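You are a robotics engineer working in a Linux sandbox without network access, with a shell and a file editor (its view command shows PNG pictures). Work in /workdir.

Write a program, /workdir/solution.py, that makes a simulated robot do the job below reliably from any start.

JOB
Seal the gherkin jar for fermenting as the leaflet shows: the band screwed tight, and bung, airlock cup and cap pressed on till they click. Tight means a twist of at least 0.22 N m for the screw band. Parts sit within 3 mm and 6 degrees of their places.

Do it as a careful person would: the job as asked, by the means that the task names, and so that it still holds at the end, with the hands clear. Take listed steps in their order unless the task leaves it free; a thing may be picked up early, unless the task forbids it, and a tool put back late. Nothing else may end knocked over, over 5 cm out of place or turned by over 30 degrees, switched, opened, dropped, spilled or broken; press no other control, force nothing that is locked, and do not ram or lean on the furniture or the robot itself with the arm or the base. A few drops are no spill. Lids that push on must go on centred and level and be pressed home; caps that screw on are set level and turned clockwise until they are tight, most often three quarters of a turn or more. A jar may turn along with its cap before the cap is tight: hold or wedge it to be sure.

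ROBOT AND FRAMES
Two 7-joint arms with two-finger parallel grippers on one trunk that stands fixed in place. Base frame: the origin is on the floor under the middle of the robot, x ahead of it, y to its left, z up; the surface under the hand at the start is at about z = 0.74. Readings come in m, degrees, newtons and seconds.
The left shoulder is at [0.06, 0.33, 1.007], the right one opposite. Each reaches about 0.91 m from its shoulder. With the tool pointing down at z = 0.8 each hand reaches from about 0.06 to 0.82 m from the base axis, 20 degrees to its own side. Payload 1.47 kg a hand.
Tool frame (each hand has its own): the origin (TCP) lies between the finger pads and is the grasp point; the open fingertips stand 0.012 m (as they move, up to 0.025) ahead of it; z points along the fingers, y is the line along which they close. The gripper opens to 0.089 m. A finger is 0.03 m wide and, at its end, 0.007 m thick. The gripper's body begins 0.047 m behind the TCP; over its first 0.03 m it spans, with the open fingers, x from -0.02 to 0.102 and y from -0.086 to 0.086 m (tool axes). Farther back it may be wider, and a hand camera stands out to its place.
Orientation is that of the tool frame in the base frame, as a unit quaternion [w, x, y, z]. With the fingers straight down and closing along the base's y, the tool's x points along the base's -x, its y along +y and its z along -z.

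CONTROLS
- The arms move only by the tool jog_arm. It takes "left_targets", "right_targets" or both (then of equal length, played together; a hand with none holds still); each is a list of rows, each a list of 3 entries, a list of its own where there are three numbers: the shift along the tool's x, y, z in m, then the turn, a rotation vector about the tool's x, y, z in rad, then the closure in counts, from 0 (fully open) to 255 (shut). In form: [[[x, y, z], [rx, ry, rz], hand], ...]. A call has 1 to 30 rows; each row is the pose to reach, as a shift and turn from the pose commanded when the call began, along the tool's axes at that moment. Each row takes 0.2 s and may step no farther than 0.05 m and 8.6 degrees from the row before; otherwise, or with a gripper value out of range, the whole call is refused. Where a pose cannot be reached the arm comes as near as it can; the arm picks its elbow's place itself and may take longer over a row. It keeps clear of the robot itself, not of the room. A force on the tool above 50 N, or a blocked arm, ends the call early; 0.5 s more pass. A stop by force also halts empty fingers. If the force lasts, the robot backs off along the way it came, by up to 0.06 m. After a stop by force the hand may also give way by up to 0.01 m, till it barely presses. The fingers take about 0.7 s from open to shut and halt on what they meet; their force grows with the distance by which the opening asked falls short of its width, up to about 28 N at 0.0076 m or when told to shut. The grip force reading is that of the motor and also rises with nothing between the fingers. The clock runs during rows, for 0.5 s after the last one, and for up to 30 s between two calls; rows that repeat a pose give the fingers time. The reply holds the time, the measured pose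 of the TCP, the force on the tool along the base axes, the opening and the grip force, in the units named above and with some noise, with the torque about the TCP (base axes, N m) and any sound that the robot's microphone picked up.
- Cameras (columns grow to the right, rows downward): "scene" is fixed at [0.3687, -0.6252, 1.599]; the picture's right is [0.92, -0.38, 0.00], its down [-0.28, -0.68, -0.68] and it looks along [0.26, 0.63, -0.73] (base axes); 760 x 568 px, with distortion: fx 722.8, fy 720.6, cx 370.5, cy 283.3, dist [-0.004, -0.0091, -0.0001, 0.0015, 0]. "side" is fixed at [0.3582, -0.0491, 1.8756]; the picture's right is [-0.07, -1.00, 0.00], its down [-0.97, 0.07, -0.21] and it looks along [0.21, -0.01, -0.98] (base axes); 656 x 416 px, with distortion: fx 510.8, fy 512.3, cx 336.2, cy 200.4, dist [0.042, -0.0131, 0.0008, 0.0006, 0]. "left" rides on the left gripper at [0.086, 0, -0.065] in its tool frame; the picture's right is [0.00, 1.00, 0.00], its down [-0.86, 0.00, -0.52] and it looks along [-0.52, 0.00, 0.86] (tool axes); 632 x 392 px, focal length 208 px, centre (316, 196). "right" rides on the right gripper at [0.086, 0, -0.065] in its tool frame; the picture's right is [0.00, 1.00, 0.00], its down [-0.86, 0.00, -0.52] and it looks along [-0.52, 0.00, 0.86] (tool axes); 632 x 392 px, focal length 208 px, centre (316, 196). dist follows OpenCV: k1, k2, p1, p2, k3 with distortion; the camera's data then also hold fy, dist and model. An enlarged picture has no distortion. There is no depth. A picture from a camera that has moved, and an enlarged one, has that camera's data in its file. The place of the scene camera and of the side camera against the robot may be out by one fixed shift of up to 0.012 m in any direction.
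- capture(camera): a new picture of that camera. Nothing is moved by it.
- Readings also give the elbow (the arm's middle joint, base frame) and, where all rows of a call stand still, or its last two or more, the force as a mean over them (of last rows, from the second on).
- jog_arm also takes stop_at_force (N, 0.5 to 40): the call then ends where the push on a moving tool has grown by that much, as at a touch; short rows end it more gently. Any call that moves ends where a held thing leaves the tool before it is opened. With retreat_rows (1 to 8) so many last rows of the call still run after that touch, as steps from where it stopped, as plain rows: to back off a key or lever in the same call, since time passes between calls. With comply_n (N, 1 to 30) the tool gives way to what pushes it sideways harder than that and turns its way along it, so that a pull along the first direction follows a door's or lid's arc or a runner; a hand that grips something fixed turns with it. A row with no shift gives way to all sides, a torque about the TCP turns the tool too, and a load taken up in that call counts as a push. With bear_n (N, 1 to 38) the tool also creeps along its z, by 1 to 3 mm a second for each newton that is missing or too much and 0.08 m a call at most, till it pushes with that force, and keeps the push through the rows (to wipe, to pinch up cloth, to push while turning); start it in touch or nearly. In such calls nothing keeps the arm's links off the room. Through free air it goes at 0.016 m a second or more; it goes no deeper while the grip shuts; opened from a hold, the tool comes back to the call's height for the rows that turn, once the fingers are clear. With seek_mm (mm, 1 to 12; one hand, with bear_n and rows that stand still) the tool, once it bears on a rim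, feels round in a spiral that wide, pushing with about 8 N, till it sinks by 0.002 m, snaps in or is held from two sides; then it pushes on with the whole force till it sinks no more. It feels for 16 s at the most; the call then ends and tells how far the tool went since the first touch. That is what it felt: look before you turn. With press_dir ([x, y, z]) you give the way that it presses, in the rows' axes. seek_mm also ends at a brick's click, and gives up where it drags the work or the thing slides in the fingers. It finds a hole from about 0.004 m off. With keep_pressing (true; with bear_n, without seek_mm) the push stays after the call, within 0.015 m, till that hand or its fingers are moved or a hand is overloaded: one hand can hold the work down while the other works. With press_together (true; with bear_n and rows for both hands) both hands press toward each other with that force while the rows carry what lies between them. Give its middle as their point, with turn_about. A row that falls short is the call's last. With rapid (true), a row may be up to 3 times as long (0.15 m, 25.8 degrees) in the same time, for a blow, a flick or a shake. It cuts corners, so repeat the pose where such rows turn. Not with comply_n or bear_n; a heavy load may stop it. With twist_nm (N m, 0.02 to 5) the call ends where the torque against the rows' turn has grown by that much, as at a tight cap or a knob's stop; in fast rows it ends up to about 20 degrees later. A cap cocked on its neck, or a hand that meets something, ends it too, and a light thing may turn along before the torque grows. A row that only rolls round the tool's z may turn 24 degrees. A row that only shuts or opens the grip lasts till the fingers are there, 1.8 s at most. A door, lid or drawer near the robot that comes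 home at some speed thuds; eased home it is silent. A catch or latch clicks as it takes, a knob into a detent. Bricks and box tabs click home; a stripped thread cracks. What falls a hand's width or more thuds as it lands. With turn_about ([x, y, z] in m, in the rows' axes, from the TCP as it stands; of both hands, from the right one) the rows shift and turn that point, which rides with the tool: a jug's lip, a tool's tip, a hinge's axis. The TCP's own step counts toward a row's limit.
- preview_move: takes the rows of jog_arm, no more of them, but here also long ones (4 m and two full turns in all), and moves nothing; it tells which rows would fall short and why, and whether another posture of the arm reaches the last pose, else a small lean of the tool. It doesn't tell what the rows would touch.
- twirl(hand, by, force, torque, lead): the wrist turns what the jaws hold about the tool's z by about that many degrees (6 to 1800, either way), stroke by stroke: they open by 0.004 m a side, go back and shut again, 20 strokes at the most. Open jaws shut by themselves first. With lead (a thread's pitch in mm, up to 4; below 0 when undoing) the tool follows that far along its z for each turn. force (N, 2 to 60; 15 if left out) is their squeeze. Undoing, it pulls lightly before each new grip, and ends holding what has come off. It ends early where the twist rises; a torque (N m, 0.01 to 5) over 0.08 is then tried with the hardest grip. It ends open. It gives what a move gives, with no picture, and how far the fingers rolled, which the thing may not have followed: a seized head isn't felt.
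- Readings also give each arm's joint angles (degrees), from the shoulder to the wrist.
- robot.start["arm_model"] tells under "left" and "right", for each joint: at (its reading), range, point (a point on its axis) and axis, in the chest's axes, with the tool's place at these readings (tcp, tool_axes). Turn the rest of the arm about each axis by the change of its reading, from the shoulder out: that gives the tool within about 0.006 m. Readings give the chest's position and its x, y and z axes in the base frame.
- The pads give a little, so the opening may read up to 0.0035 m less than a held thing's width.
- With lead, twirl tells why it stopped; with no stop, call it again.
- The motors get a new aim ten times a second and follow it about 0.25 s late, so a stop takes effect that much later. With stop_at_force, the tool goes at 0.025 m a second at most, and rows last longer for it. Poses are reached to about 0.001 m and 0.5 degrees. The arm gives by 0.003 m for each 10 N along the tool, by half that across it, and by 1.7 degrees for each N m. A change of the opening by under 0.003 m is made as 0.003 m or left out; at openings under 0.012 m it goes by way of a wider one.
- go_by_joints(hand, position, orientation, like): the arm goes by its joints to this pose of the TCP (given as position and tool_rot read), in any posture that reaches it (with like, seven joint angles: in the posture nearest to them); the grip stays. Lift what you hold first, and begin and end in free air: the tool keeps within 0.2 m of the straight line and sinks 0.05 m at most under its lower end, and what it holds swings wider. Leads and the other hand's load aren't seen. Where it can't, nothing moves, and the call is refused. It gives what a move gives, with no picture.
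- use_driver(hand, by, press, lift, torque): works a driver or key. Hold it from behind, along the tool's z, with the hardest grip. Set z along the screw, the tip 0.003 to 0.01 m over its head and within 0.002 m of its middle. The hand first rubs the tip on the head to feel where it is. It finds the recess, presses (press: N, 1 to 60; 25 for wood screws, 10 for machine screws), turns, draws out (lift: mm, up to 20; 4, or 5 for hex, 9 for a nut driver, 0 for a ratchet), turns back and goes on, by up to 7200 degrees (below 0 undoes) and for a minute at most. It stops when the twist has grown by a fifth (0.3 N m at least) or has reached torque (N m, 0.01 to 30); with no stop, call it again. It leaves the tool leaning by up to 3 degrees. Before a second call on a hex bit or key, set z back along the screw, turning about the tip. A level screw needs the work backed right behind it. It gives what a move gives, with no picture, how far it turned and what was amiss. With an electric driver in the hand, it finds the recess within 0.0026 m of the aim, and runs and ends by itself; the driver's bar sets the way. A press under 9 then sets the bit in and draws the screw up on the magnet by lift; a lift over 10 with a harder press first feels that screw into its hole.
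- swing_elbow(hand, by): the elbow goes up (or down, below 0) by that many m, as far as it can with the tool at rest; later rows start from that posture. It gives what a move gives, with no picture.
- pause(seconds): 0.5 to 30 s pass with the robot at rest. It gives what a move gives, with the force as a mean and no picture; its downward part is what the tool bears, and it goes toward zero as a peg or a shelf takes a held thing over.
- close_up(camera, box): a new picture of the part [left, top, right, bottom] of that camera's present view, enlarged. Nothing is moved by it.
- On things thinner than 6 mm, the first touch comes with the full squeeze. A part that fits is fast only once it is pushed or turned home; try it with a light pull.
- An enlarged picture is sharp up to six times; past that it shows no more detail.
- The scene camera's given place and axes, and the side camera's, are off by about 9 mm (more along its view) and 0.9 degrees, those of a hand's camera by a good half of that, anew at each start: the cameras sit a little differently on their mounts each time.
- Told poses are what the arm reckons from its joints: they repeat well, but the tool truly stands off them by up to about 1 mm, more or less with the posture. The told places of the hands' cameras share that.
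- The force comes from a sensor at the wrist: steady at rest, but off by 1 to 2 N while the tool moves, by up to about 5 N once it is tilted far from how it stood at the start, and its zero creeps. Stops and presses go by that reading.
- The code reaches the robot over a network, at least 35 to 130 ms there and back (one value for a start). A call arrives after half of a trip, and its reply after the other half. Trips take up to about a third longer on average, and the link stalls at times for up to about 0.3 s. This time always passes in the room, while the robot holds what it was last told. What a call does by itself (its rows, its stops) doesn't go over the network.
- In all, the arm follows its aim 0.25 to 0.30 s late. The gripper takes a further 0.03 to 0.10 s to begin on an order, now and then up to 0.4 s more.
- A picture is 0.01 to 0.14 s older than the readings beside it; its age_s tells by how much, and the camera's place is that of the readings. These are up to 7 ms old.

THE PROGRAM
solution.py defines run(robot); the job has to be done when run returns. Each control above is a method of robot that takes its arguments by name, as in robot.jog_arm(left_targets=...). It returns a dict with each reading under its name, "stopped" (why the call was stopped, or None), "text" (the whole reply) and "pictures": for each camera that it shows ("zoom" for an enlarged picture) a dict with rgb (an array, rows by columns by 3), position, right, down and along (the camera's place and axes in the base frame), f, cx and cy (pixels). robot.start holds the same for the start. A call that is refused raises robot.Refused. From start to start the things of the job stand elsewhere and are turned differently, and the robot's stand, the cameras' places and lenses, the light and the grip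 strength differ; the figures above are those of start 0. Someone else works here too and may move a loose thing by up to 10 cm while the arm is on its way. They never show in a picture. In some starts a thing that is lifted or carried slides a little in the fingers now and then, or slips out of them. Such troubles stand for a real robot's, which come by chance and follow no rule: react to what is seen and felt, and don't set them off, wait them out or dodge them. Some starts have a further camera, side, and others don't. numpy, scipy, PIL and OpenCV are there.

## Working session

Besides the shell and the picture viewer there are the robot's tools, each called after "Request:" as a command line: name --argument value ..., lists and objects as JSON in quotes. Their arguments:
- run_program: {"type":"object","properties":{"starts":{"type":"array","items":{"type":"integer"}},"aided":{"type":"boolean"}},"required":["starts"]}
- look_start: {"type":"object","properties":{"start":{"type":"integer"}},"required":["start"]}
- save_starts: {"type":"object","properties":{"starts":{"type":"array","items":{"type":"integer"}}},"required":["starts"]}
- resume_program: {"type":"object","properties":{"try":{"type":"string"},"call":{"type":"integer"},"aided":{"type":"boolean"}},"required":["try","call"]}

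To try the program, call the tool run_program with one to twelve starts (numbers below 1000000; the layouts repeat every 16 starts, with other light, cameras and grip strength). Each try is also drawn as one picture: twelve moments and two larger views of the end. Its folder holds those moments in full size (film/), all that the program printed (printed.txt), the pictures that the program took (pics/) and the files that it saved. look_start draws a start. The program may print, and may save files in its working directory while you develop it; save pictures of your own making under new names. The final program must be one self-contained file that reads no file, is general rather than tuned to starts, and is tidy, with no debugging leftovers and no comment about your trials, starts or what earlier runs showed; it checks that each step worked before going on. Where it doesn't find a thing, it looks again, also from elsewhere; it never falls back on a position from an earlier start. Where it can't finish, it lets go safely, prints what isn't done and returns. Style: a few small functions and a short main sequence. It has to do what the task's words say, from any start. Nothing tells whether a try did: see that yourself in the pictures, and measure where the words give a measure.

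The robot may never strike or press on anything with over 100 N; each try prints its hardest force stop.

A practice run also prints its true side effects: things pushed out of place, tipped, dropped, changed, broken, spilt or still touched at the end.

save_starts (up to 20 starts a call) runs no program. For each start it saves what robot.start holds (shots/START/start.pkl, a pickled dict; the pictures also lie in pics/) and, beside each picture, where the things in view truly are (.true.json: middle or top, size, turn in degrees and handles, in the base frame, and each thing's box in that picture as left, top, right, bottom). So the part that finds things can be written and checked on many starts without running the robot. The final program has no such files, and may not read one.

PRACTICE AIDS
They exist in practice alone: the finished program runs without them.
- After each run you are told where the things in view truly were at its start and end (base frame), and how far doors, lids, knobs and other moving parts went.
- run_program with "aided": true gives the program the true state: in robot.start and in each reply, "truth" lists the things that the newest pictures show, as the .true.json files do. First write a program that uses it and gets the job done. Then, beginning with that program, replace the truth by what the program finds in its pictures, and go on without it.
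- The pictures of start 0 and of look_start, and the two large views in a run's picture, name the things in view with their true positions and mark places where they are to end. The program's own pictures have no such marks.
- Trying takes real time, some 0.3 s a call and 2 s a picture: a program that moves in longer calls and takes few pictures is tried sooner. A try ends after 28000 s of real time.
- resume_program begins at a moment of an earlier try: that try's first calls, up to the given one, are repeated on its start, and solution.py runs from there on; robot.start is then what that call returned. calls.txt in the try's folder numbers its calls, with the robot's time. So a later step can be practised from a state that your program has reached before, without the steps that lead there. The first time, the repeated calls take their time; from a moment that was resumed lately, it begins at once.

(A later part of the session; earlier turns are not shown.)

Request:
run_program --starts '[5008,5009,5010,5011,5012,5013,5014,5015,5016,5017,5018,5019]'

```text
start 5008: the program ran to its end; ended at 1031 s after 638 calls; force stops 0; side effects: none; picture: runs/079_start5008/film.png
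truly, at the start (base frame, m): gherkin jar middle [0.656, 0.032, 0.829], turned 86.0 degrees; pickle weight middle [0.6, 0.207, 0.765], turned -15.0 degrees; rubber jar seal middle [0.527, 0.163, 0.759], turned -168.0 degrees; holed jar lid middle [0.712, 0.223, 0.764], turned 60.0 degrees; airlock bell middle [0.718, -0.155, 0.777], turned 64.0 degrees; screw band middle [0.69, 0.408, 0.763], turned -91.0 degrees; rubber bung middle [0.556, -0.062, 0.764], turned 5.0 degrees; airlock cup middle [0.745, 0.097, 0.771], turned 161.0 degrees; airlock cap middle [0.507, 0.087, 0.756], turned -168.0 degrees
truly, at the end (base frame, m): gherkin jar middle [0.592, 0.055, 0.829], turned 86.0 degrees; pickle weight middle [0.592, 0.054, 0.889], turned -36.0 degrees; rubber jar seal middle [0.592, 0.055, 0.902], turned 148.0 degrees; holed jar lid middle [0.592, 0.055, 0.911], turned 43.0 degrees; airlock bell middle [0.592, 0.055, 0.969], turned 91.0 degrees; screw band middle [0.592, 0.055, 0.903], turned 46.0 degrees; rubber bung middle [0.592, 0.055, 0.921], turned 75.0 degrees; airlock cup middle [0.591, 0.055, 0.956], turned -159.0 degrees; airlock cap middle [0.591, 0.055, 0.993], turned 71.0 degrees
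The jar is sealed.

start 5009: the program ran to its end; ended at 1172 s after 732 calls; force stops 1, the hardest at 50 N; side effects: none; picture: runs/079_start5009/film.png
truly, at the start (base frame, m): gherkin jar middle [0.653, -0.105, 0.829], turned 75.0 degrees; pickle weight middle [0.458, -0.141, 0.751], turned -42.0 degrees; rubber jar seal middle [0.437, 0.124, 0.745], turned 102.0 degrees; holed jar lid middle [0.67, 0.045, 0.764], turned 89.0 degrees; airlock bell middle [0.72, -0.29, 0.777], turned 21.0 degrees; screw band middle [0.597, 0.245, 0.763], turned -145.0 degrees; rubber bung middle [0.533, 0.024, 0.764], turned -89.0 degrees; airlock cup middle [0.593, 0.076, 0.771], turned 155.0 degrees; airlock cap middle [0.537, -0.339, 0.761], turned -94.0 degrees
truly, at the end (base frame, m): gherkin jar middle [0.566, -0.082, 0.829], turned 86.0 degrees; pickle weight middle [0.566, -0.082, 0.89], turned -82.0 degrees; rubber jar seal middle [0.566, -0.082, 0.902], turned 100.0 degrees; holed jar lid middle [0.566, -0.082, 0.911], turned 67.0 degrees; airlock bell middle [0.565, -0.083, 0.969], turned 77.0 degrees; screw band middle [0.566, -0.082, 0.903], turned -1.0 degrees; rubber bung middle [0.566, -0.082, 0.921], turned -132.0 degrees; airlock cup middle [0.566, -0.082, 0.956], turned 123.0 degrees; airlock cap middle [0.566, -0.082, 0.993], turned -64.0 degrees
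weight: the right arm was stopped in row 17 (right hand): the held thing left the tool; the commanded pose is now the measured one
The jar is sealed.

start 5010: the program ran to its end; ended at 1095 s after 700 calls; force stops 1, the hardest at 50 N; side effects: none; picture: runs/079_start5010/film.png
truly, at the start (base frame, m): gherkin jar middle [0.69, 0.148, 0.829], turned 118.0 degrees; pickle weight middle [0.493, 0.069, 0.765], turned 33.0 degrees; rubber jar seal middle [0.477, 0.338, 0.754], turned -91.0 degrees; holed jar lid middle [0.602, 0.275, 0.764], turned 28.0 degrees; airlock bell middle [0.693, -0.209, 0.777], turned 53.0 degrees; screw band middle [0.708, 0.311, 0.763], turned 158.0 degrees; rubber bung middle [0.541, -0.182, 0.764], turned 153.0 degrees; airlock cup middle [0.697, -0.095, 0.771], turned 36.0 degrees; airlock cap middle [0.469, -0.072, 0.758], turned -168.0 degrees
truly, at the end (base frame, m): gherkin jar middle [0.595, 0.041, 0.829], turned 107.0 degrees; pickle weight middle [0.595, 0.04, 0.889], turned 163.0 degrees; rubber jar seal middle [0.595, 0.04, 0.902], turned 57.0 degrees; holed jar lid middle [0.595, 0.04, 0.911], turned 11.0 degrees; airlock bell middle [0.595, 0.04, 0.969], turned 77.0 degrees; screw band middle [0.595, 0.041, 0.903], turned -59.0 degrees; rubber bung middle [0.595, 0.04, 0.921], turned 172.0 degrees; airlock cup middle [0.595, 0.04, 0.956], turned -166.0 degrees; airlock cap middle [0.595, 0.04, 0.993], turned -20.0 degrees
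lid: the left arm was stopped in row 6 (left hand): the held thing left the tool; the commanded pose is now the measured one
The jar is sealed.

start 5011: the program ran to its end; ended at 1112 s after 712 calls; force stops 0; side effects: none; picture: runs/079_start5011/film.png
truly, at the start (base frame, m): gherkin jar middle [0.766, 0.051, 0.824], turned -5.0 degrees; pickle weight middle [0.447, 0.006, 0.751], turned 169.0 degrees; rubber jar seal middle [0.446, 0.219, 0.745], turned 177.0 degrees; holed jar lid middle [0.591, 0.056, 0.764], turned 130.0 degrees; airlock bell middle [0.617, -0.329, 0.763], turned -37.0 degrees; screw band middle [0.676, 0.271, 0.763], turned -128.0 degrees; rubber bung middle [0.509, -0.005, 0.764], turned 161.0 degrees; airlock cup middle [0.622, -0.209, 0.771], turned 158.0 degrees; airlock cap middle [0.561, -0.217, 0.761], turned 163.0 degrees; pickling board middle [0.61, 0.0, 0.755], turned -90.0 degrees
truly, at the end (base frame, m): gherkin jar middle [0.595, -0.062, 0.829], turned 22.0 degrees; pickle weight middle [0.596, -0.062, 0.889], turned 158.0 degrees; rubber jar seal middle [0.595, -0.062, 0.902], turned 156.0 degrees; holed jar lid middle [0.596, -0.062, 0.911], turned 101.0 degrees; airlock bell middle [0.596, -0.062, 0.969], turned -13.0 degrees; screw band middle [0.595, -0.062, 0.903], turned 16.0 degrees; rubber bung middle [0.596, -0.062, 0.921], turned 78.0 degrees; airlock cup middle [0.596, -0.063, 0.956], turned 124.0 degrees; airlock cap middle [0.595, -0.063, 0.993], turned -175.0 degrees
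weight: the jar isn't where it should be
The jar is sealed.

start 5012: the program ran to its end; ended at 1009 s after 645 calls; force stops 1, the hardest at 50 N; side effects: none; picture: runs/079_start5012/film.png
truly, at the start (base frame, m): gherkin jar middle [0.639, 0.049, 0.829], turned -91.0 degrees; pickle weight middle [0.453, -0.099, 0.751], turned -167.0 degrees; rubber jar seal middle [0.475, 0.235, 0.752], turned -116.0 degrees; holed jar lid middle [0.739, 0.199, 0.764], turned 28.0 degrees; airlock bell middle [0.728, -0.213, 0.777], turned -139.0 degrees; screw band middle [0.732, 0.303, 0.763], turned 38.0 degrees; rubber bung middle [0.492, 0.091, 0.764], turned 132.0 degrees; airlock cup middle [0.732, 0.026, 0.771], turned -42.0 degrees; airlock cap middle [0.57, -0.11, 0.761], turned -114.0 degrees
truly, at the end (base frame, m): gherkin jar middle [0.566, 0.019, 0.829], turned -90.0 degrees; pickle weight middle [0.568, 0.018, 0.889], turned -146.0 degrees; rubber jar seal middle [0.566, 0.019, 0.902], turned 47.0 degrees; holed jar lid middle [0.567, 0.019, 0.911], turned 8.0 degrees; airlock bell middle [0.566, 0.018, 0.969], turned -162.0 degrees; screw band middle [0.566, 0.019, 0.903], turned -178.0 degrees; rubber bung middle [0.567, 0.019, 0.921], turned 2.0 degrees; airlock cup middle [0.567, 0.019, 0.956], turned -139.0 degrees; airlock cap middle [0.567, 0.019, 0.993], turned -33.0 degrees
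The jar is sealed.

start 5013: the program ran to its end; ended at 1207 s after 773 calls; force stops 0; side effects: none; picture: runs/079_start5013/film.png
truly, at the start (base frame, m): gherkin jar middle [0.632, -0.08, 0.829], turned 38.0 degrees; pickle weight middle [0.5, -0.087, 0.765], turned 16.0 degrees; rubber jar seal middle [0.509, 0.051, 0.759], turned 80.0 degrees; holed jar lid middle [0.673, 0.054, 0.764], turned -111.0 degrees; airlock bell middle [0.713, -0.317, 0.777], turned 164.0 degrees; screw band middle [0.641, 0.209, 0.763], turned -113.0 degrees; rubber bung middle [0.492, -0.253, 0.764], turned -12.0 degrees; airlock cup middle [0.611, -0.189, 0.771], turned 21.0 degrees; airlock cap middle [0.534, -0.408, 0.747], turned -18.0 degrees; pickling board middle [0.604, -0.078, 0.755], turned -88.0 degrees
truly, at the end (base frame, m): gherkin jar middle [0.565, -0.036, 0.829], turned 48.0 degrees; pickle weight middle [0.565, -0.036, 0.889], turned 115.0 degrees; rubber jar seal middle [0.565, -0.036, 0.902], turned 90.0 degrees; holed jar lid middle [0.566, -0.036, 0.911], turned -132.0 degrees; airlock bell middle [0.566, -0.036, 0.969], turned -135.0 degrees; screw band middle [0.565, -0.036, 0.903], turned 34.0 degrees; rubber bung middle [0.566, -0.036, 0.921], turned 10.0 degrees; airlock cup middle [0.566, -0.036, 0.956], turned -161.0 degrees; airlock cap middle [0.565, -0.036, 0.993], turned 89.0 degrees
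weight: the weight isn't where it should be
The jar is sealed.

start 5014: the program ran to its end; ended at 960 s after 630 calls; force stops 0; side effects: none; picture: runs/079_start5014/film.png
truly, at the start (base frame, m): gherkin jar middle [0.67, 0.037, 0.829], turned -107.0 degrees; pickle weight middle [0.496, 0.229, 0.751], turned -68.0 degrees; rubber jar seal middle [0.604, 0.303, 0.759], turned -147.0 degrees; holed jar lid middle [0.751, 0.137, 0.764], turned 90.0 degrees; airlock bell middle [0.75, -0.159, 0.777], turned 76.0 degrees; screw band middle [0.769, 0.378, 0.763], turned 13.0 degrees; rubber bung middle [0.502, -0.079, 0.75], turned -147.0 degrees; airlock cup middle [0.766, -0.024, 0.771], turned 106.0 degrees; airlock cap middle [0.501, 0.11, 0.747], turned -170.0 degrees
truly, at the end (base frame, m): gherkin jar middle [0.593, 0.041, 0.829], turned -109.0 degrees; pickle weight middle [0.593, 0.041, 0.889], turned -89.0 degrees; rubber jar seal middle [0.593, 0.041, 0.902], turned 162.0 degrees; holed jar lid middle [0.593, 0.04, 0.911], turned 82.0 degrees; airlock bell middle [0.593, 0.041, 0.969], turned 98.0 degrees; screw band middle [0.593, 0.041, 0.903], turned 157.0 degrees; rubber bung middle [0.593, 0.04, 0.921], turned -162.0 degrees; airlock cup middle [0.593, 0.04, 0.956], turned 131.0 degrees; airlock cap middle [0.592, 0.04, 0.993], turned 151.0 degrees
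The jar is sealed.

start 5015: the program ran to its end; ended at 1062 s after 680 calls; force stops 0; side effects: none; picture: runs/079_start5015/film.png
truly, at the start (base frame, m): gherkin jar middle [0.645, 0.056, 0.829], turned -90.0 degrees; pickle weight middle [0.576, -0.161, 0.765], turned -5.0 degrees; rubber jar seal middle [0.572, 0.164, 0.759], turned 3.0 degrees; holed jar lid middle [0.764, -0.002, 0.764], turned -145.0 degrees; airlock bell middle [0.724, -0.241, 0.777], turned -61.0 degrees; screw band middle [0.692, 0.375, 0.757], turned -2.0 degrees; rubber bung middle [0.517, 0.038, 0.75], turned 169.0 degrees; airlock cup middle [0.764, -0.177, 0.771], turned -143.0 degrees; airlock cap middle [0.62, -0.252, 0.757], turned -14.0 degrees; pickling board middle [0.66, 0.056, 0.755], turned -90.0 degrees
truly, at the end (base frame, m): gherkin jar middle [0.614, 0.071, 0.829], turned -90.0 degrees; pickle weight middle [0.614, 0.071, 0.889], turned 25.0 degrees; rubber jar seal middle [0.614, 0.071, 0.902], turned 18.0 degrees; holed jar lid middle [0.615, 0.071, 0.911], turned -145.0 degrees; airlock bell middle [0.616, 0.07, 0.969], turned -38.0 degrees; screw band middle [0.614, 0.071, 0.903], turned 91.0 degrees; rubber bung middle [0.615, 0.071, 0.921], turned 165.0 degrees; airlock cup middle [0.615, 0.071, 0.956], turned 151.0 degrees; airlock cap middle [0.615, 0.071, 0.993], turned -63.0 degrees
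The jar is sealed.

start 5016: the program ran to its end; ended at 1130 s after 682 calls; force stops 1, the hardest at 50 N; side effects: none; picture: runs/079_start5016/film.png
truly, at the start (base frame, m): gherkin jar middle [0.759, 0.273, 0.829], turned -142.0 degrees; pickle weight middle [0.52, 0.396, 0.76], turned -126.0 degrees; rubber jar seal middle [0.522, 0.024, 0.755], turned -170.0 degrees; holed jar lid middle [0.773, 0.151, 0.764], turned -67.0 degrees; airlock bell middle [0.698, -0.169, 0.777], turned 22.0 degrees; screw band middle [0.71, 0.409, 0.76], turned 164.0 degrees; rubber bung middle [0.63, 0.0, 0.764], turned -122.0 degrees; airlock cup middle [0.774, 0.077, 0.771], turned 40.0 degrees; airlock cap middle [0.533, -0.145, 0.761], turned 124.0 degrees; pickling board middle [0.66, 0.1, 0.755], turned -90.0 degrees
truly, at the end (base frame, m): gherkin jar middle [0.587, 0.13, 0.829], turned -163.0 degrees; pickle weight middle [0.588, 0.129, 0.889], turned 151.0 degrees; rubber jar seal middle [0.587, 0.13, 0.902], turned 24.0 degrees; holed jar lid middle [0.586, 0.13, 0.911], turned -76.0 degrees; airlock bell middle [0.586, 0.131, 0.969], turned 50.0 degrees; screw band middle [0.587, 0.13, 0.903], turned -101.0 degrees; rubber bung middle [0.586, 0.13, 0.921], turned -157.0 degrees; airlock cup middle [0.586, 0.13, 0.956], turned -136.0 degrees; airlock cap middle [0.586, 0.13, 0.993], turned 154.0 degrees
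The jar is sealed.

start 5017: the program ran to its end; ended at 872 s after 434 calls; force stops 0; side effects: none; picture: runs/079_start5017/film.png
truly, at the start (base frame, m): gherkin jar middle [0.682, -0.017, 0.829], turned 167.0 degrees; pickle weight middle [0.513, 0.271, 0.759], turned -65.0 degrees; rubber jar seal middle [0.492, 0.171, 0.745], turned -108.0 degrees; holed jar lid middle [0.801, -0.032, 0.757], turned -117.0 degrees; airlock bell middle [0.736, -0.304, 0.777], turned -107.0 degrees; screw band middle [0.794, 0.212, 0.76], turned 16.0 degrees; rubber bung middle [0.534, -0.372, 0.75], turned -29.0 degrees; airlock cup middle [0.669, 0.154, 0.771], turned -38.0 degrees; airlock cap middle [0.499, -0.254, 0.747], turned -28.0 degrees; pickling board middle [0.657, -0.027, 0.755], turned -90.0 degrees
truly, at the end (base frame, m): gherkin jar middle [0.61, -0.011, 0.829], turned 167.0 degrees; pickle weight middle [0.609, -0.01, 0.89], turned -47.0 degrees; rubber jar seal middle [0.492, 0.171, 0.745], turned -108.0 degrees; holed jar lid middle [0.801, -0.032, 0.757], turned -117.0 degrees; airlock bell middle [0.736, -0.304, 0.777], turned -107.0 degrees; screw band middle [0.794, 0.212, 0.76], turned 16.0 degrees; rubber bung middle [0.534, -0.372, 0.75], turned -29.0 degrees; airlock cup middle [0.671, 0.152, 0.771], turned -41.0 degrees; airlock cap middle [0.499, -0.254, 0.747], turned -28.0 degrees
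weight: the right hand lost what it held
weight: no hand can take the weight as it lies
weight: no hand can take the weight as it lies
weight: no hand can take the weight as it lies
weight: no hand can take the weight as it lies
weight: no hand can take the weight as it lies
weight: no hand can take the weight as it lies
weight: no hand can take the weight as it lies
Stopped: the weight could not be fitted. Not fitted: weight, seal, lid, band, bung, cup, bell, cap.

start 5018: the program ran to its end; ended at 1277 s after 782 calls; force stops 0; side effects: none; picture: runs/079_start5018/film.png
truly, at the start (base frame, m): gherkin jar middle [0.689, -0.211, 0.829], turned -178.0 degrees; pickle weight middle [0.668, 0.129, 0.765], turned -122.0 degrees; rubber jar seal middle [0.564, 0.038, 0.754], turned -20.0 degrees; holed jar lid middle [0.754, 0.171, 0.764], turned 125.0 degrees; airlock bell middle [0.78, -0.317, 0.777], turned 47.0 degrees; screw band middle [0.791, 0.277, 0.759], turned -57.0 degrees; rubber bung middle [0.598, -0.116, 0.764], turned 178.0 degrees; airlock cup middle [0.859, 0.081, 0.759], turned 101.0 degrees; airlock cap middle [0.594, -0.25, 0.761], turned 151.0 degrees
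truly, at the end (base frame, m): gherkin jar middle [0.633, -0.039, 0.829], turned -158.0 degrees; pickle weight middle [0.633, -0.039, 0.889], turned -142.0 degrees; rubber jar seal middle [0.633, -0.039, 0.902], turned 57.0 degrees; holed jar lid middle [0.633, -0.039, 0.911], turned 105.0 degrees; airlock bell middle [0.632, -0.04, 0.969], turned 73.0 degrees; screw band middle [0.633, -0.039, 0.903], turned 31.0 degrees; rubber bung middle [0.632, -0.039, 0.921], turned -104.0 degrees; airlock cup middle [0.632, -0.039, 0.956], turned 53.0 degrees; airlock cap middle [0.632, -0.039, 0.993], turned 101.0 degrees
seal: the right arm was stopped in row 13 (right hand): the held thing left the tool; the commanded pose is now the measured one
The jar is sealed.

start 5019: the program ran to its end; ended at 1220 s after 784 calls; force stops 0; side effects: none; picture: runs/079_start5019/film.png
truly, at the start (base frame, m): gherkin jar middle [0.643, 0.025, 0.829], turned -92.0 degrees; pickle weight middle [0.557, -0.132, 0.765], turned -177.0 degrees; rubber jar seal middle [0.585, 0.28, 0.759], turned 73.0 degrees; holed jar lid middle [0.701, 0.12, 0.764], turned 168.0 degrees; airlock bell middle [0.756, -0.319, 0.751], turned 176.0 degrees; screw band middle [0.761, 0.327, 0.762], turned -162.0 degrees; rubber bung middle [0.554, -0.003, 0.764], turned -123.0 degrees; airlock cup middle [0.74, 0.024, 0.771], turned 152.0 degrees; airlock cap middle [0.613, -0.21, 0.761], turned 178.0 degrees
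truly, at the end (base frame, m): gherkin jar middle [0.59, 0.107, 0.829], turned -81.0 degrees; pickle weight middle [0.59, 0.107, 0.889], turned -166.0 degrees; rubber jar seal middle [0.59, 0.107, 0.902], turned 174.0 degrees; holed jar lid middle [0.59, 0.107, 0.911], turned 179.0 degrees; airlock bell middle [0.589, 0.108, 0.969], turned 23.0 degrees; screw band middle [0.59, 0.107, 0.903], turned -58.0 degrees; rubber bung middle [0.59, 0.107, 0.921], turned -70.0 degrees; airlock cup middle [0.59, 0.107, 0.956], turned 162.0 degrees; airlock cap middle [0.59, 0.107, 0.993], turned -64.0 degrees
bell: the bell isn't where it should be
cap: the right arm was stopped in row 12 (right hand): the held thing left the tool; the commanded pose is now the measured one
The jar is sealed.
```

```bash
cd /workdir && ls runs/079_start5017 runs/079_start5017/pics | head -100 && cat runs/079_start5017/printed.txt && wc src/*.py && cat runs/079_start5017/calls.txt | cut -c1-200 | tail -80
```

```text
runs/079_start5017:
calls.txt
film
film.png
pics
printed.txt
solution.py

runs/079_start5017/pics:
000_left.json
000_left.png
000_right.json
000_right.png
000_scene.json
000_scene.png
000_side.json
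000_side.png
009_zoom.json
009_zoom.png
011_zoom.json
011_zoom.png
013_zoom.json
013_zoom.png
016_zoom.json
016_zoom.png
019_zoom.json
019_zoom.png
022_zoom.json
022_zoom.png
024_zoom.json
024_zoom.png
026_zoom.json
026_zoom.png
031_right.json
031_right.png
034_right.json
034_right.png
036_right.json
036_right.png
041_left.json
041_left.png
044_left.json
044_left.png
046_left.json
046_left.png
051_zoom.json
051_zoom.png
054_zoom.json
054_zoom.png
057_zoom.json
057_zoom.png
059_zoom.json
059_zoom.png
062_zoom.json
062_zoom.png
064_zoom.json
064_zoom.png
067_zoom.json
067_zoom.png
069_zoom.json
069_zoom.png
074_zoom.json
074_zoom.png
076_zoom.json
076_zoom.png
080_zoom.json
080_zoom.png
082_zoom.json
082_zoom.png
085_zoom.json
085_zoom.png
087_zoom.json
087_zoom.png
090_zoom.json
090_zoom.png
092_zoom.json
092_zoom.png
097_zoom.json
097_zoom.png
099_zoom.json
099_zoom.png
106_zoom.json
106_zoom.png
108_zoom.json
108_zoom.png
124_zoom.json
124_zoom.png
126_zoom.json
126_zoom.png
139_zoom.json
139_zoom.png
141_zoom.json
141_zoom.png
151_zoom.json
151_zoom.png
153_zoom.json
153_zoom.png
161_zoom.json
161_zoom.png
163_zoom.json
weight: the right hand lost what it held
weight: no hand can take the weight as it lies
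weight: no hand can take the weight as it lies
weight: no hand can take the weight as it lies
weight: no hand can take the weight as it lies
weight: no hand can take the weight as it lies
weight: no hand can take the weight as it lies
weight: no hand can take the weight as it lies
Stopped: the weight could not be fitted. Not fitted: weight, seal, lid, band, bung, cup, bell, cap.
  230  1278  8395 src/a_base.py
  227  1634 11971 src/b_vision.py
  226  1336 11339 src/c_arm.py
  229  1385 11041 src/d_scene.py
  214  1556 11123 src/e_plan.py
  217  1163  9823 src/f_steps.py
  329  1548 12690 src/g_fit.py
 1672  9900 76382 total
355 707.4 s jog_arm
356 707.5 s close_up
357 717.4 s jog_arm
358 717.5 s close_up
359 719.1 s jog_arm
360 719.2 s close_up
361 728.5 s jog_arm
362 728.6 s close_up
363 730.2 s jog_arm
364 730.3 s close_up
365 733.3 s pause
366 734.3 s jog_arm
367 736.7 s jog_arm
368 737.6 s go_by_joints
369 738.6 s pause
370 739.7 s jog_arm
371 742.7 s jog_arm
372 742.8 s close_up
373 744.4 s jog_arm
374 744.5 s close_up
375 747.0 s jog_arm
376 747.1 s close_up
377 748.7 s jog_arm
378 748.8 s close_up
379 758.2 s jog_arm
380 758.3 s close_up
381 760.1 s jog_arm
382 760.2 s close_up
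383 769.3 s jog_arm
384 769.4 s close_up
385 771.1 s jog_arm
386 771.2 s close_up
387 780.3 s jog_arm
388 780.4 s close_up
389 782.0 s jog_arm
390 782.1 s close_up
391 792.3 s jog_arm
392 792.4 s close_up
393 794.1 s jog_arm
394 794.2 s close_up
395 796.9 s pause
396 798.7 s jog_arm
397 801.1 s jog_arm
398 802.0 s go_by_joints
399 803.0 s pause
400 804.1 s jog_arm
401 807.9 s jog_arm
402 807.9 s close_up
403 809.6 s jog_arm
404 809.7 s close_up
405 812.2 s jog_arm
406 812.2 s close_up
407 813.9 s jog_arm
408 814.0 s close_up
409 822.5 s jog_arm
410 822.6 s close_up
411 824.2 s jog_arm
412 824.3 s close_up
413 833.6 s jog_arm
414 833.7 s close_up
415 835.3 s jog_arm
416 835.4 s close_up
417 844.8 s jog_arm
418 844.9 s close_up
419 846.5 s jog_arm
420 846.6 s close_up
421 855.8 s jog_arm
422 855.9 s close_up
423 857.7 s jog_arm
424 857.8 s close_up
425 860.6 s pause
426 862.4 s jog_arm
427 864.8 s jog_arm
428 865.7 s go_by_joints
429 866.8 s pause
430 867.8 s jog_arm
431 868.9 s pause
432 869.9 s jog_arm
433 871.0 s pause
434 872.0 s jog_arm
```

```bash
cd /workdir && md5sum solution.py final_v3.py && ls src dev
```

```text
637e1c5c09caf21b4ba99713cf3f52f6  solution.py
637e1c5c09caf21b4ba99713cf3f52f6  final_v3.py
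dev:
aims.py
b1.py
b2.py
b3.py
b4.py
base0.py
bello.py
bells.py
boards.pkl
cal.pkl
cal.py
cal2.pkl
cal2.py
dbg.py
detours.py
e1.py
e2.py
e3.py
e4.py
e5.py
e6.py
e7.py
e8.py
ends.py
f1.pkl
f1.py
f2.pkl
f2.py
f3.py
g1.py
g2.py
g3.py
g4.py
g5.py
holds.py
j1.py
j2.py
j3.py
jolt.sh
k1.py
k2.py
last.py
lib.py
like.py
likeeval.py
likeset.py
map.py
mont.py
p0.py
p1.py
p2.py
p3.py
p4.py
p5.py
p6.py
pick.py
plans.py
prof.py
q0.py
q1.py
qs.py
sec.sh
show.py
st1.py
st2.py
st3.py
sub.py
sv.py
tr.sh
x0.py
x1.py
x2.py
x3.py
x4.py
x5.py
x6.py
x7.py
x8.py
x9.py

src:
a_base.py
b_vision.py
c_arm.py
d_scene.py
e_plan.py
f_steps.py
g_fit.py
```

```bash
cd /workdir && cat src/a_base.py src/b_vision.py
```

```text
"""Seal the gherkin jar: weight, seal, lid, band, bung, airlock cup, bell and cap, in that order.

Lengths are in metres unless a table says mm. A pose is a 4 x 4 matrix. Every part is round: its
frame has the origin in the middle of its underside and z along its axis, upward once fitted.
"""
import re
from collections import Counter, namedtuple
from contextlib import suppress
from copy import copy
from dataclasses import dataclass, replace
from functools import cached_property, lru_cache
from itertools import combinations, islice, permutations, product

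import cv2
import numpy as np
from scipy import ndimage
from scipy.spatial import cKDTree
from scipy.spatial.transform import Rotation

MM = 0.001
DEG = np.pi / 180
X, Y, Z = np.eye(3)
TABLE, BOARD = 0.740, 0.754  # heights of their tops
HOVER = 0.045

# Half cross-sections: (radius, height) in mm, counter-clockwise round the material.
PROFILES = {
    "jar": [(0, 0), (46, 0), (49, 4), (49, 95), (42.1, 115), (26.15, 125), (26.15, 150), (22, 150), (22, 124),
            (0, 124)],
    "weight": [(0, 0), (17.8, 0), (19.45, 1.9), (19.45, 9.55), (18.45, 11), (7, 11), (7, 22), (6, 23), (0, 23)],
    "seal": [(17.95, 0), (20.3, 0), (21.4, 1), (21.4, 7), (26, 7), (26, 10), (18.65, 10), (17.95, 9.15)],
    "lid": [(12, 0), (16.8, 0), (16.8, 6), (26, 6), (26, 9), (12, 9), (12, 20), (8.65, 20), (7.4, 18.8), (7.4, 6),
            (12, 6)],
    "band": [(27.5, 0), (29.8, 0), (29.8, 18), (19.4, 18), (19.4, 15.9), (27.5, 15.9)],
    "bung": [(4.3, 0), (6.4, 0), (7.1, 1), (7.1, 10), (11.5, 10), (11.5, 20), (5.85, 20), (4.3, 18.55)],
    "cup": [(0, 0), (4, 0), (4, 16), (7, 16), (7, 28), (16.9, 28), (16.9, 82), (14.3, 82), (14.3, 31), (0, 31)],
    "fill line": [(16.9, 52), (17.25, 52), (17.25, 53.1), (16.9, 53.1)],
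    "bell": [(9.4, 0), (11, 0), (11, 44.75), (10, 46), (0, 46), (0, 43), (8.4, 43), (8.4, 1)],
    "cap": [(17.5, 0), (20.15, 0), (20.15, 12.75), (19.2, 14), (0, 14), (0, 11), (17.5, 11)],
}

# Where the pads can take a part, first from above, then from below: its width there, the lowest and the highest
# place, and how far off its axis, in mm.
GRIPS = {
    "jar": [(57, 125, 150, 0)],
    "weight": [(14, 15, 22, 0), (38.9, 1, 10, 0)],
    "seal": [(9.5, 6, 10, 21.2), (5, 0, 6, 19)],
    "lid": [(24, 9, 20, 0), (52, 5.5, 9.5, 0)],
    "band": [(59.6, 4, 18, 0), (59.6, 0, 14, 0)],
    "bung": [(23, 10, 20, 0), (14.2, 0, 10, 0)],
    "cup": [(33.7, 30, 80, 0), (33.7, 29, 70, 0), (14, 16, 28, 0)],
    "bell": [(22, 10, 36, 0), (22, 0, 30, 0)],
    "cap": [(40.3, 0, 13, 0), (40.3, 0, 13, 0)],
}

# seat: height over the jar's foot once fitted. squeeze: how much less than its width the jaws are asked to
# open. drop: how far over its seat it is let go. proud: how far over its seat it may stand before it is
# pressed or screwed home. All in mm. lean: the most that the tool may lean while fitting it, in degrees.
Kind = namedtuple("Kind", "seat squeeze drop proud lean")
KINDS = {
    "jar": Kind(0, 20, 0, 0, 90),
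    "weight": Kind(124, 9, 0, 14, 10),
    "seal": Kind(143, 6, 4.5, 10, 40),
    "lid": Kind(147, 9, 0, 4, 30),
    "band": Kind(140, 9, 0, 10, 30),
    "bung": Kind(157, 7, 0, 9, 30),
    "cup": Kind(161, 9, 0, 10, 100),
    "bell": Kind(192, 9, 26, 4, 20),
    "cap": Kind(232, 9, 0, 8, 30),
}
PARTS = list(KINDS)[1:]
CLEAR = {"jar": 0.15, "cup": 0.1}  # the share of their edges that doesn't show


# ---------------------------------------------------------------- geometry

def norm(v):
    return np.linalg.norm(v, axis=-1)


def unit(v):
    return np.asarray(v) / (norm(v)[..., None] + 1e-12)


def angle(a, b):
    return np.arccos(np.clip(a @ b, -1, 1))


def shift(v):
    pose = np.eye(4)
    pose[:3, 3] = v
    return pose


def turn(vector, about=(0, 0, 0)):
    pose = np.eye(4)
    pose[:3, :3] = cv2.Rodrigues(np.asarray(vector, float))[0]
    pose[:3, 3] = about - pose[:3, :3] @ about
    return pose


def turn_vector(pose):
    return Rotation.from_matrix(pose[:3, :3]).as_rotvec()


def swing(a, b):
    """The shortest turn that takes direction a to direction b."""
    across = np.cross(a, b)
    return angle(a, b) * (unit(across) if norm(across) > 1e-9 else X)


def inverse(pose):
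    return np.linalg.inv(pose)


def apply(pose, points):
    return np.asarray(points) @ pose[:3, :3].T + pose[:3, 3]


def raised(pose, height):
    return shift(Z * height) @ pose


def backed(hand, distance=HOVER):
    """The hand drawn back as straight up as its fingers can slide off a part."""
    return shift(distance * unit(Z - hand[2, 1] * hand[:3, 1])) @ hand


def origin(pose):
    return pose[..., :3, 3]


def axis(pose):
    return pose[..., :3, 2]


def tilt(pose):
    """Degrees between a pose's axis and straight up."""
    return angle(axis(pose), Z) / DEG


def lattice(xs, ys, zs):
    return np.stack(np.meshgrid(xs, ys, zs, indexing="ij"), -1).reshape(-1, 3)


def span(reach, step):
    return np.arange(-round(reach / step), round(reach / step) + 1) * step


# ---------------------------------------------------------------- shapes

def size(name):
    """Radius and height of a part."""
    return np.max(PROFILES[name], 0) * MM


def extent(name):
    """Radius of the ball that holds a part."""
    return np.hypot(*size(name) * [1, 0.5])


def middle(name, pose):
    return apply(pose, Z * size(name)[1] / 2)


def mouth(name, pose):
    return apply(pose, Z * size(name)[1])


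def bottom(name, pose):
    """The height of a part's lowest point."""
    return pose[2, 3] + np.dot(PROFILES[name], [-norm(pose[:2, 2]), pose[2, 2]]).min() * MM


def bounds(name, pose):
    """Low and high corner of the box that holds a part."""
    radius, height = size(name)
    half = abs(axis(pose)) * height / 2 + np.sqrt(np.maximum(1 - axis(pose) ** 2, 0)) * radius
    return np.array([middle(name, pose) - half, middle(name, pose) + half])


def fingertip(gap):
    """How far the fingertips stand ahead of the TCP at this opening."""
    gaps, tips = [0, 8, 17, 37, 47, 58, 72, 81, 89], [24.8, 25.2, 25.4, 24.5, 23.4, 21.6, 18.3, 15.4, 12]
    return np.interp(gap / MM, gaps, tips) * MM


def hand_boxes(gap):
    """The hand as boxes (low and high corner) in the tool frame: fingers, ribs, knuckles, links, body, camera."""
    g, t = gap / 2 / MM, fingertip(gap) / MM
    side = np.array([[(-15.5, g, t - 39), (15.5, g + 7.2, t)], [(-8, g + 7, t - 40), (8, g + 14, t - 11)],
                     [(-14, g + 3, t - 58), (14, g + 24, t - 39)], [(-14, g + 3, -85), (14, 47 + 0.9 * g, t - 56)]])
    mirrored = np.sort(side * [1, -1, 1], 1)
    rest = [[(-24, -50, -85), (26, 50, -46)], [(-40, -52, -165), (40, 52, -85)],
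            [(-60, -19, -128), (-30, 19, -84)], [(70, -14, -102), (108, 14, -62)], [(40, -6, -140), (80, 6, -95)]]
    return np.concatenate([np.stack([side, mirrored], 1).reshape(-1, 2, 3), rest]) * MM


@lru_cache(None)
def hand_points(gap, coarse=1):
    """Points all over the hand (tool frame), and the room that each has to keep."""
    points, room = [], []
    for number, (low, high) in enumerate(hand_boxes(gap)):
        spacing, margin = (4 * MM, 0) if number < 4 else (11 * MM, 6 * MM)
        grid = lattice(*[np.linspace(a, b, int((b - a) / spacing / coarse) + 2) for a, b in zip(low, high)])
        points.extend(grid[((grid == low) | (grid == high)).any(1)])
        room.extend([margin] * (len(points) - len(room)))
    return np.array(points), np.array(room)


@lru_cache(None)
def distance_map(name):
    """Signed distances to a part over its half cross-section, in cells of a quarter mm from 20 mm under it."""
    cells = np.zeros((760, 280), np.uint8)
    cv2.fillPoly(cells, [np.rint(np.add(PROFILES[name], [0, 20]) * 4).astype(np.int32)], 1)
    return (ndimage.distance_transform_edt(1 - cells) - ndimage.distance_transform_edt(cells)) * MM / 4


def part_distance(name, points):
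    """How far points (part frame) are outside a part."""
    rows, columns = points[..., 2] * 4 / MM + 80.5, np.hypot(points[..., 0], points[..., 1]) * 4 / MM + 0.5
    row, column = np.clip(rows, 0, 759), np.minimum(columns, 279)
    return distance_map(name)[row.astype(int), column.astype(int)] + np.hypot(rows - row, columns - column) * MM / 4


def box_distance(points, low, high):
    beyond = np.maximum(np.subtract(low, points), points - high)
    return norm(np.maximum(beyond, 0)) + np.minimum(beyond.max(-1), 0)


# ---------------------------------------------------------------- fitting outlines to pictures

CAMERA_MOUNT = shift([0.086, 0, -0.065]) @ turn(-31.12 * DEG * Y) @ turn(90 * DEG * Z)
FOCAL, FRAME = 207.7, np.array([632, 392])
DIRECTIONS = 12
SHIFTS, UPRIGHT = np.eye(6)[:3], np.eye(6)[[0, 1, 5]]


class View:
    """What a hand's camera sees from a pose of that hand. `load` lists boxes around what the hand holds."""

    def __init__(self, hand, mount, gap, load=()):
        self.hand, self.pose, self.gap, self.load = hand, hand @ mount, gap, load
        self.rgb, self.f, self.centre = None, FOCAL, FRAME / 2

    def from_hand(self):
        """The same view of what the hand holds, with the tool frame in place of the base frame."""
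        view = copy(self)
        view.hand, view.pose, view.load = np.eye(4), inverse(self.hand) @ self.pose, ()
        return view

    def project(self, points):
        v = (points - origin(self.pose)) @ self.pose[:3, :3]
        return v[..., :2] / np.maximum(v[..., 2:], 0.005) * self.f + self.centre

    def scale(self, point):
        """Pixels per metre at that point."""
        return self.f / max((point - origin(self.pose)) @ axis(self.pose), 0.02)

    def shows(self, points):
        """Which points lie in the picture and not behind the hand."""
        uv = self.project(points)
        seen = np.all((uv > 2) & (uv < FRAME - 3), -1)
        eye, local = apply(inverse(self.hand), origin(self.pose)), apply(inverse(self.hand), points)
        for low, high in (*hand_boxes(self.gap)[:10], *self.load):
            a, b = (low - eye) / (local - eye + 1e-12), (high - eye) / (local - eye + 1e-12)
            enter, leave = np.minimum(a, b).max(-1), np.maximum(a, b).min(-1)
            seen &= (enter > leave) | (enter > 1) | (leave < 0)
        return seen

    @cached_property
    def edges(self):
        """Edge points to a fraction of a pixel, their normals' angles and their strengths (0 to 1)."""
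        gx, gy = (ndimage.gaussian_filter(self.rgb, (1.1, 1.1, 0), order) for order in ((0, 1, 0), (1, 0, 0)))
        a, b = (gx * gx - gy * gy).sum(2), 2 * (gx * gy).sum(2)
        power = np.sqrt(np.hypot(a, b))
        floor = max(1.5, 2.5 * np.percentile(power, 35))
        v, u = np.nonzero(power > floor)
        normal, here = np.arctan2(b[v, u], a[v, u]) / 2, power[v, u]
        du, dv = np.cos(normal), np.sin(normal)
        before, after = (ndimage.map_coordinates(power, [v + k * dv, u + k * du], order=1) for k in (-1, 1))
        ridge = (here > before) & (here > after)
        step = 0.5 * (before - after) / np.minimum(before - 2 * here + after, -1e-6)
        edges = np.c_[u + step * du, v + step * dv, normal, np.minimum(here / (2.5 * floor), 1)][ridge]
        if not len(edges):  # A blank picture gets one edge of no strength, so that fits to it simply fail.
            edges = np.zeros((1, 4))
        return edges[:, :2], edges[:, 2], edges[:, 3]

    @cached_property
    def edge_tree(self):
        uv, normal, strength = self.edges
        return cKDTree(edge_keys(uv, normal, strength))

    def edge_maps(self, blur):
        """For each direction, a map that is near 1 within about `blur` pixels of such an edge."""
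        uv, normal, strength = self.edges
        u, v = np.clip(np.rint(uv), 0, FRAME - 1).astype(int).T
        maps = np.zeros((DIRECTIONS, *FRAME[::-1]), np.float32)
        for k, (least, worth) in product(range(DIRECTIONS), ((0.55, 0.6), (0.99, 1))):
            chosen = (np.cos(2 * (normal - k * np.pi / DIRECTIONS)) > 0.82) & (strength > least)
            empty = np.ones(FRAME[::-1], np.uint8)
            empty[v[chosen], u[chosen]] = 0
            distance = cv2.distanceTransform(empty, cv2.DIST_L2, 3)
            maps[k] = np.maximum(maps[k], worth / (1 + (np.minimum(distance, 99) / blur) ** 2))
        return maps


def edge_keys(uv, normal, strength):
    return np.c_[uv, 4 * np.cos(2 * normal), 4 * np.sin(2 * normal), 3 * (1 - strength)]


def outline(name, eye, spacing):
    """Points and tangents of the rims and contours of a part that face the eye (part frame)."""
    corners = np.array(PROFILES[name]) * MM
    sides = np.roll(corners, -1, 0) - corners
    normals = unit(sides)[:, ::-1] * [1, -1]
    far, bearing = np.hypot(*eye[:2]), np.arctan2(eye[1], eye[0])
    points, tangents = [], []
    for (r, z), side, normal, previous in zip(corners, sides, normals, np.roll(normals, 1, 0)):
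        a = np.linspace(0, 2 * np.pi, int(2 * np.pi * r / spacing), endpoint=False)
        sight = np.c_[far * np.cos(a - bearing) - r, np.full(len(a), eye[2] - z)]
        front, back = sight @ normal > 0, sight @ previous > 0
        a = a[front != back if normal @ previous > 0.74 or name == "fill line" else front | back]
        points.append(np.c_[r * np.cos(a), r * np.sin(a), np.full(len(a), z)])
        tangents.append(np.c_[-np.sin(a), np.cos(a), 0 * a])
        grazing = (normal[0] * r - normal[1] * (eye[2] - z)) / (normal[0] * far + 1e-12)
        if abs(grazing) < 1 and normal[0] > 0:
            count = int(norm(side) * np.sqrt(1 - grazing ** 2) * far / norm(eye - Z * z) / spacing)
            steps = (np.arange(count)[:, None] + 0.5) / max(count, 1)
            for a in bearing + np.arccos(grazing) * np.array([-1, 1]):
                plane = np.array([[np.cos(a), np.sin(a), 0], Z])
                points.append(((r, z) + steps * side) @ plane)
                tangents.append(np.tile(unit(side) @ plane, (count, 1)))
    return np.concatenate(points), np.concatenate(tangents)


def part_model(names, coarse=1):
    """A function that gives the edges that a view shows of these parts, fitted together, for a pose of the first."""
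    places = {name: Z * (KINDS[name].seat - KINDS[names[0]].seat) * MM for name in names}
    if "cup" in places:
        places["fill line"] = places["cup"]

    def model(view, pose):
        eye, edges = apply(inverse(pose), origin(view.pose)), []
        for name, place in places.items():
            spacing = coarse * np.hypot(*size(name)) / (7 if name == "fill line" else 16)
            points, tangents = outline(name, eye - place, spacing)
            points += place
            rays = points + unit(eye - points) * np.geomspace(0.8 * MM, 2 * extent(name), 60)[:, None, None]
            seen = view.shows(apply(pose, points))
            for other in {name, *places.keys() - CLEAR.keys()}:
                seen &= part_distance(other, rays - places[other]).min(0) > -0.3 * MM
            edges.append(np.array([apply(pose, points[seen]), tangents[seen] @ pose[:3, :3].T]))
        return np.concatenate(edges, 1)
    return model


def drawn(view, points, tangents):
    """Where edge points fall in a view, and the angles of their normals there."""
    uv = view.project(points)
    along = view.project(points + 1e-5 * tangents) - uv
    return uv, np.arctan2(along[:, 0], -along[:, 1])


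def match(view, points, tangents):
    """For each point the normal, the offset along it to the nearest like edge, and how unlike that is."""
    uv, normal = drawn(view, points, tangents)
    distance, nearest = view.edge_tree.query(edge_keys(uv, normal, np.ones(len(uv))))
    normal = np.c_[np.cos(normal), np.sin(normal)]
    offset = ((view.edges[0][nearest] - uv) * normal).sum(1)
    return normal, offset, np.sqrt(np.maximum(distance ** 2 - offset ** 2, 0))


@dataclass
class Fit:
    pose: np.ndarray
    score: float  # edge points found, less a share of those looked for
    share: float  # of the edge points looked for, the share found


def refine(model, views, pose, free=np.eye(6), widths=(3, 2, 1.5, 1, 1, 0.7, 0.7)):
    """Pull a model onto the views' edges. `free` spans the allowed shifts and turns (base axes)."""
    for width in widths:
        normal_matrix, pull, found, count = np.diag([1e6] * 3 + [1e3] * 3), np.zeros(6), 0, 0
        for view in views:
            points, tangents = model(view, pose)
            grain = max(1, 0.4 * MM * view.scale(origin(pose)))
            normal, offset, unlike = (value / grain for value in match(view, points, tangents))
            uv = view.project(points)
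            slope = np.stack([((view.project(points + 1e-5 * e) - uv) * normal).sum(1) for e in (X, Y, Z)], 1) / 1e-5
            slope = np.c_[slope, np.cross(points - origin(pose), slope)]
            like = 1 / (1 + (unlike / (1.5 + width)) ** 4)
            weight = like / (1 + (offset / width) ** 2) ** 1.5
            normal_matrix += slope.T * weight @ slope
            pull += slope.T @ (weight * offset)
            found, count = found + (like / (1 + (offset / 1.3) ** 4)).sum(), count + len(points)
        step = free.T @ np.linalg.solve(free @ normal_matrix @ free.T, free @ pull)
        pose = shift(step[:3]) @ turn(step[3:], origin(pose)) @ pose
    return Fit(pose, found - 0.4 * count, found / max(count, 20))


def scan(model, views, poses, shifts, blur, keep):
    """Try each pose at each shift against the views' edges; the `keep` best poses, shifted."""
    scores = np.zeros((len(poses), len(shifts)))
    for view in views:
        edge_maps = view.edge_maps(max(blur * view.scale(origin(poses[0])), 1.5)).ravel()
        moves = (shifts @ view.pose[:3, :3]).T.astype(np.float32)
        for pose, score in zip(poses, scores):
            points, tangents = model(view, pose)
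            x, y, depth = apply(inverse(view.pose), points).T.astype(np.float32)[:, None].copy() + moves[..., None]
            u, v = (np.clip(k / depth * view.f + float(c + 0.5), 0, float(n - 1)).astype(np.int32)
                    for k, c, n in zip((x, y), view.centre, FRAME))
            layer = np.rint(drawn(view, points, tangents)[1] / np.pi * DIRECTIONS).astype(np.int32) % DIRECTIONS
            score += edge_maps[(layer * int(FRAME[1]) + v) * int(FRAME[0]) + u].sum(1) - 0.4 * len(points)
    return [shift(shifts[scores[k].argmax()]) @ poses[k] for k in np.argsort(-scores.max(1))[:keep]]


def sheet_model(length, width):
    """The model of a rectangle that lies about the origin in the x-y plane."""
    corners = np.array([[1, 1, 0], [-1, 1, 0], [-1, -1, 0], [1, -1, 0]]) * [length / 2, width / 2, 0]
    sides = np.roll(corners, -1, 0) - corners
    points = (corners + sides * np.linspace(0.02, 0.98, 20)[:, None, None]).reshape(-1, 3)
    tangents = np.tile(unit(sides), (20, 1))

    def model(view, pose):
        seen = view.shows(apply(pose, points))
        return apply(pose, points[seen]), tangents[seen] @ pose[:3, :3].T
    return model


def fit_part(names, views, poses, shifts, keep=3, free=np.eye(6), blur=MM):
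    starts = scan(part_model(names, 2), views, poses, shifts, blur, keep)
    return max((refine(part_model(names), views, pose, free) for pose in starts), key=lambda fit: fit.score)


def fit_near(names, views, pose, level=False):
    """Fit parts whose pose is known to a few mm; with `level`, their axis is known too."""
    step = 1.5 * MM / extent(names[0])
    tips = span(0 if level else 2 * step, step)
    poses = [turn(pose[:3, :3] @ tip, middle(names[0], pose)) @ pose for tip in lattice(tips, tips, [0])]
    shifts = lattice(span(0.006, MM), span(0.006, MM), span(0.009, MM))
    return fit_part(names, views, poses, shifts, free=SHIFTS if level else np.eye(6), blur=0.7 * MM)


def right_way_round(name, views, fit):
    """This fit of a loose part, or the one end over end if that is clearly better."""
    def merit(fit):
        # The bell's two ends have the same outline, so a visible end counts as open only on good evidence.
        underside_shows = max(unit(middle(name, fit.pose) - origin(view.pose)) @ axis(fit.pose) for view in views) > 0.4
        return max(fit.score, 0) / (1.45 if name == "bell" and underside_shows else 1)

    if name == "jar":
        return fit
    other = fit_near([name], views, turn(np.pi * fit.pose[:3, 0], middle(name, fit.pose)) @ fit.pose)
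    return other if merit(other) > (1.5 if name in CLEAR else 1.13) * merit(fit) else fit
```

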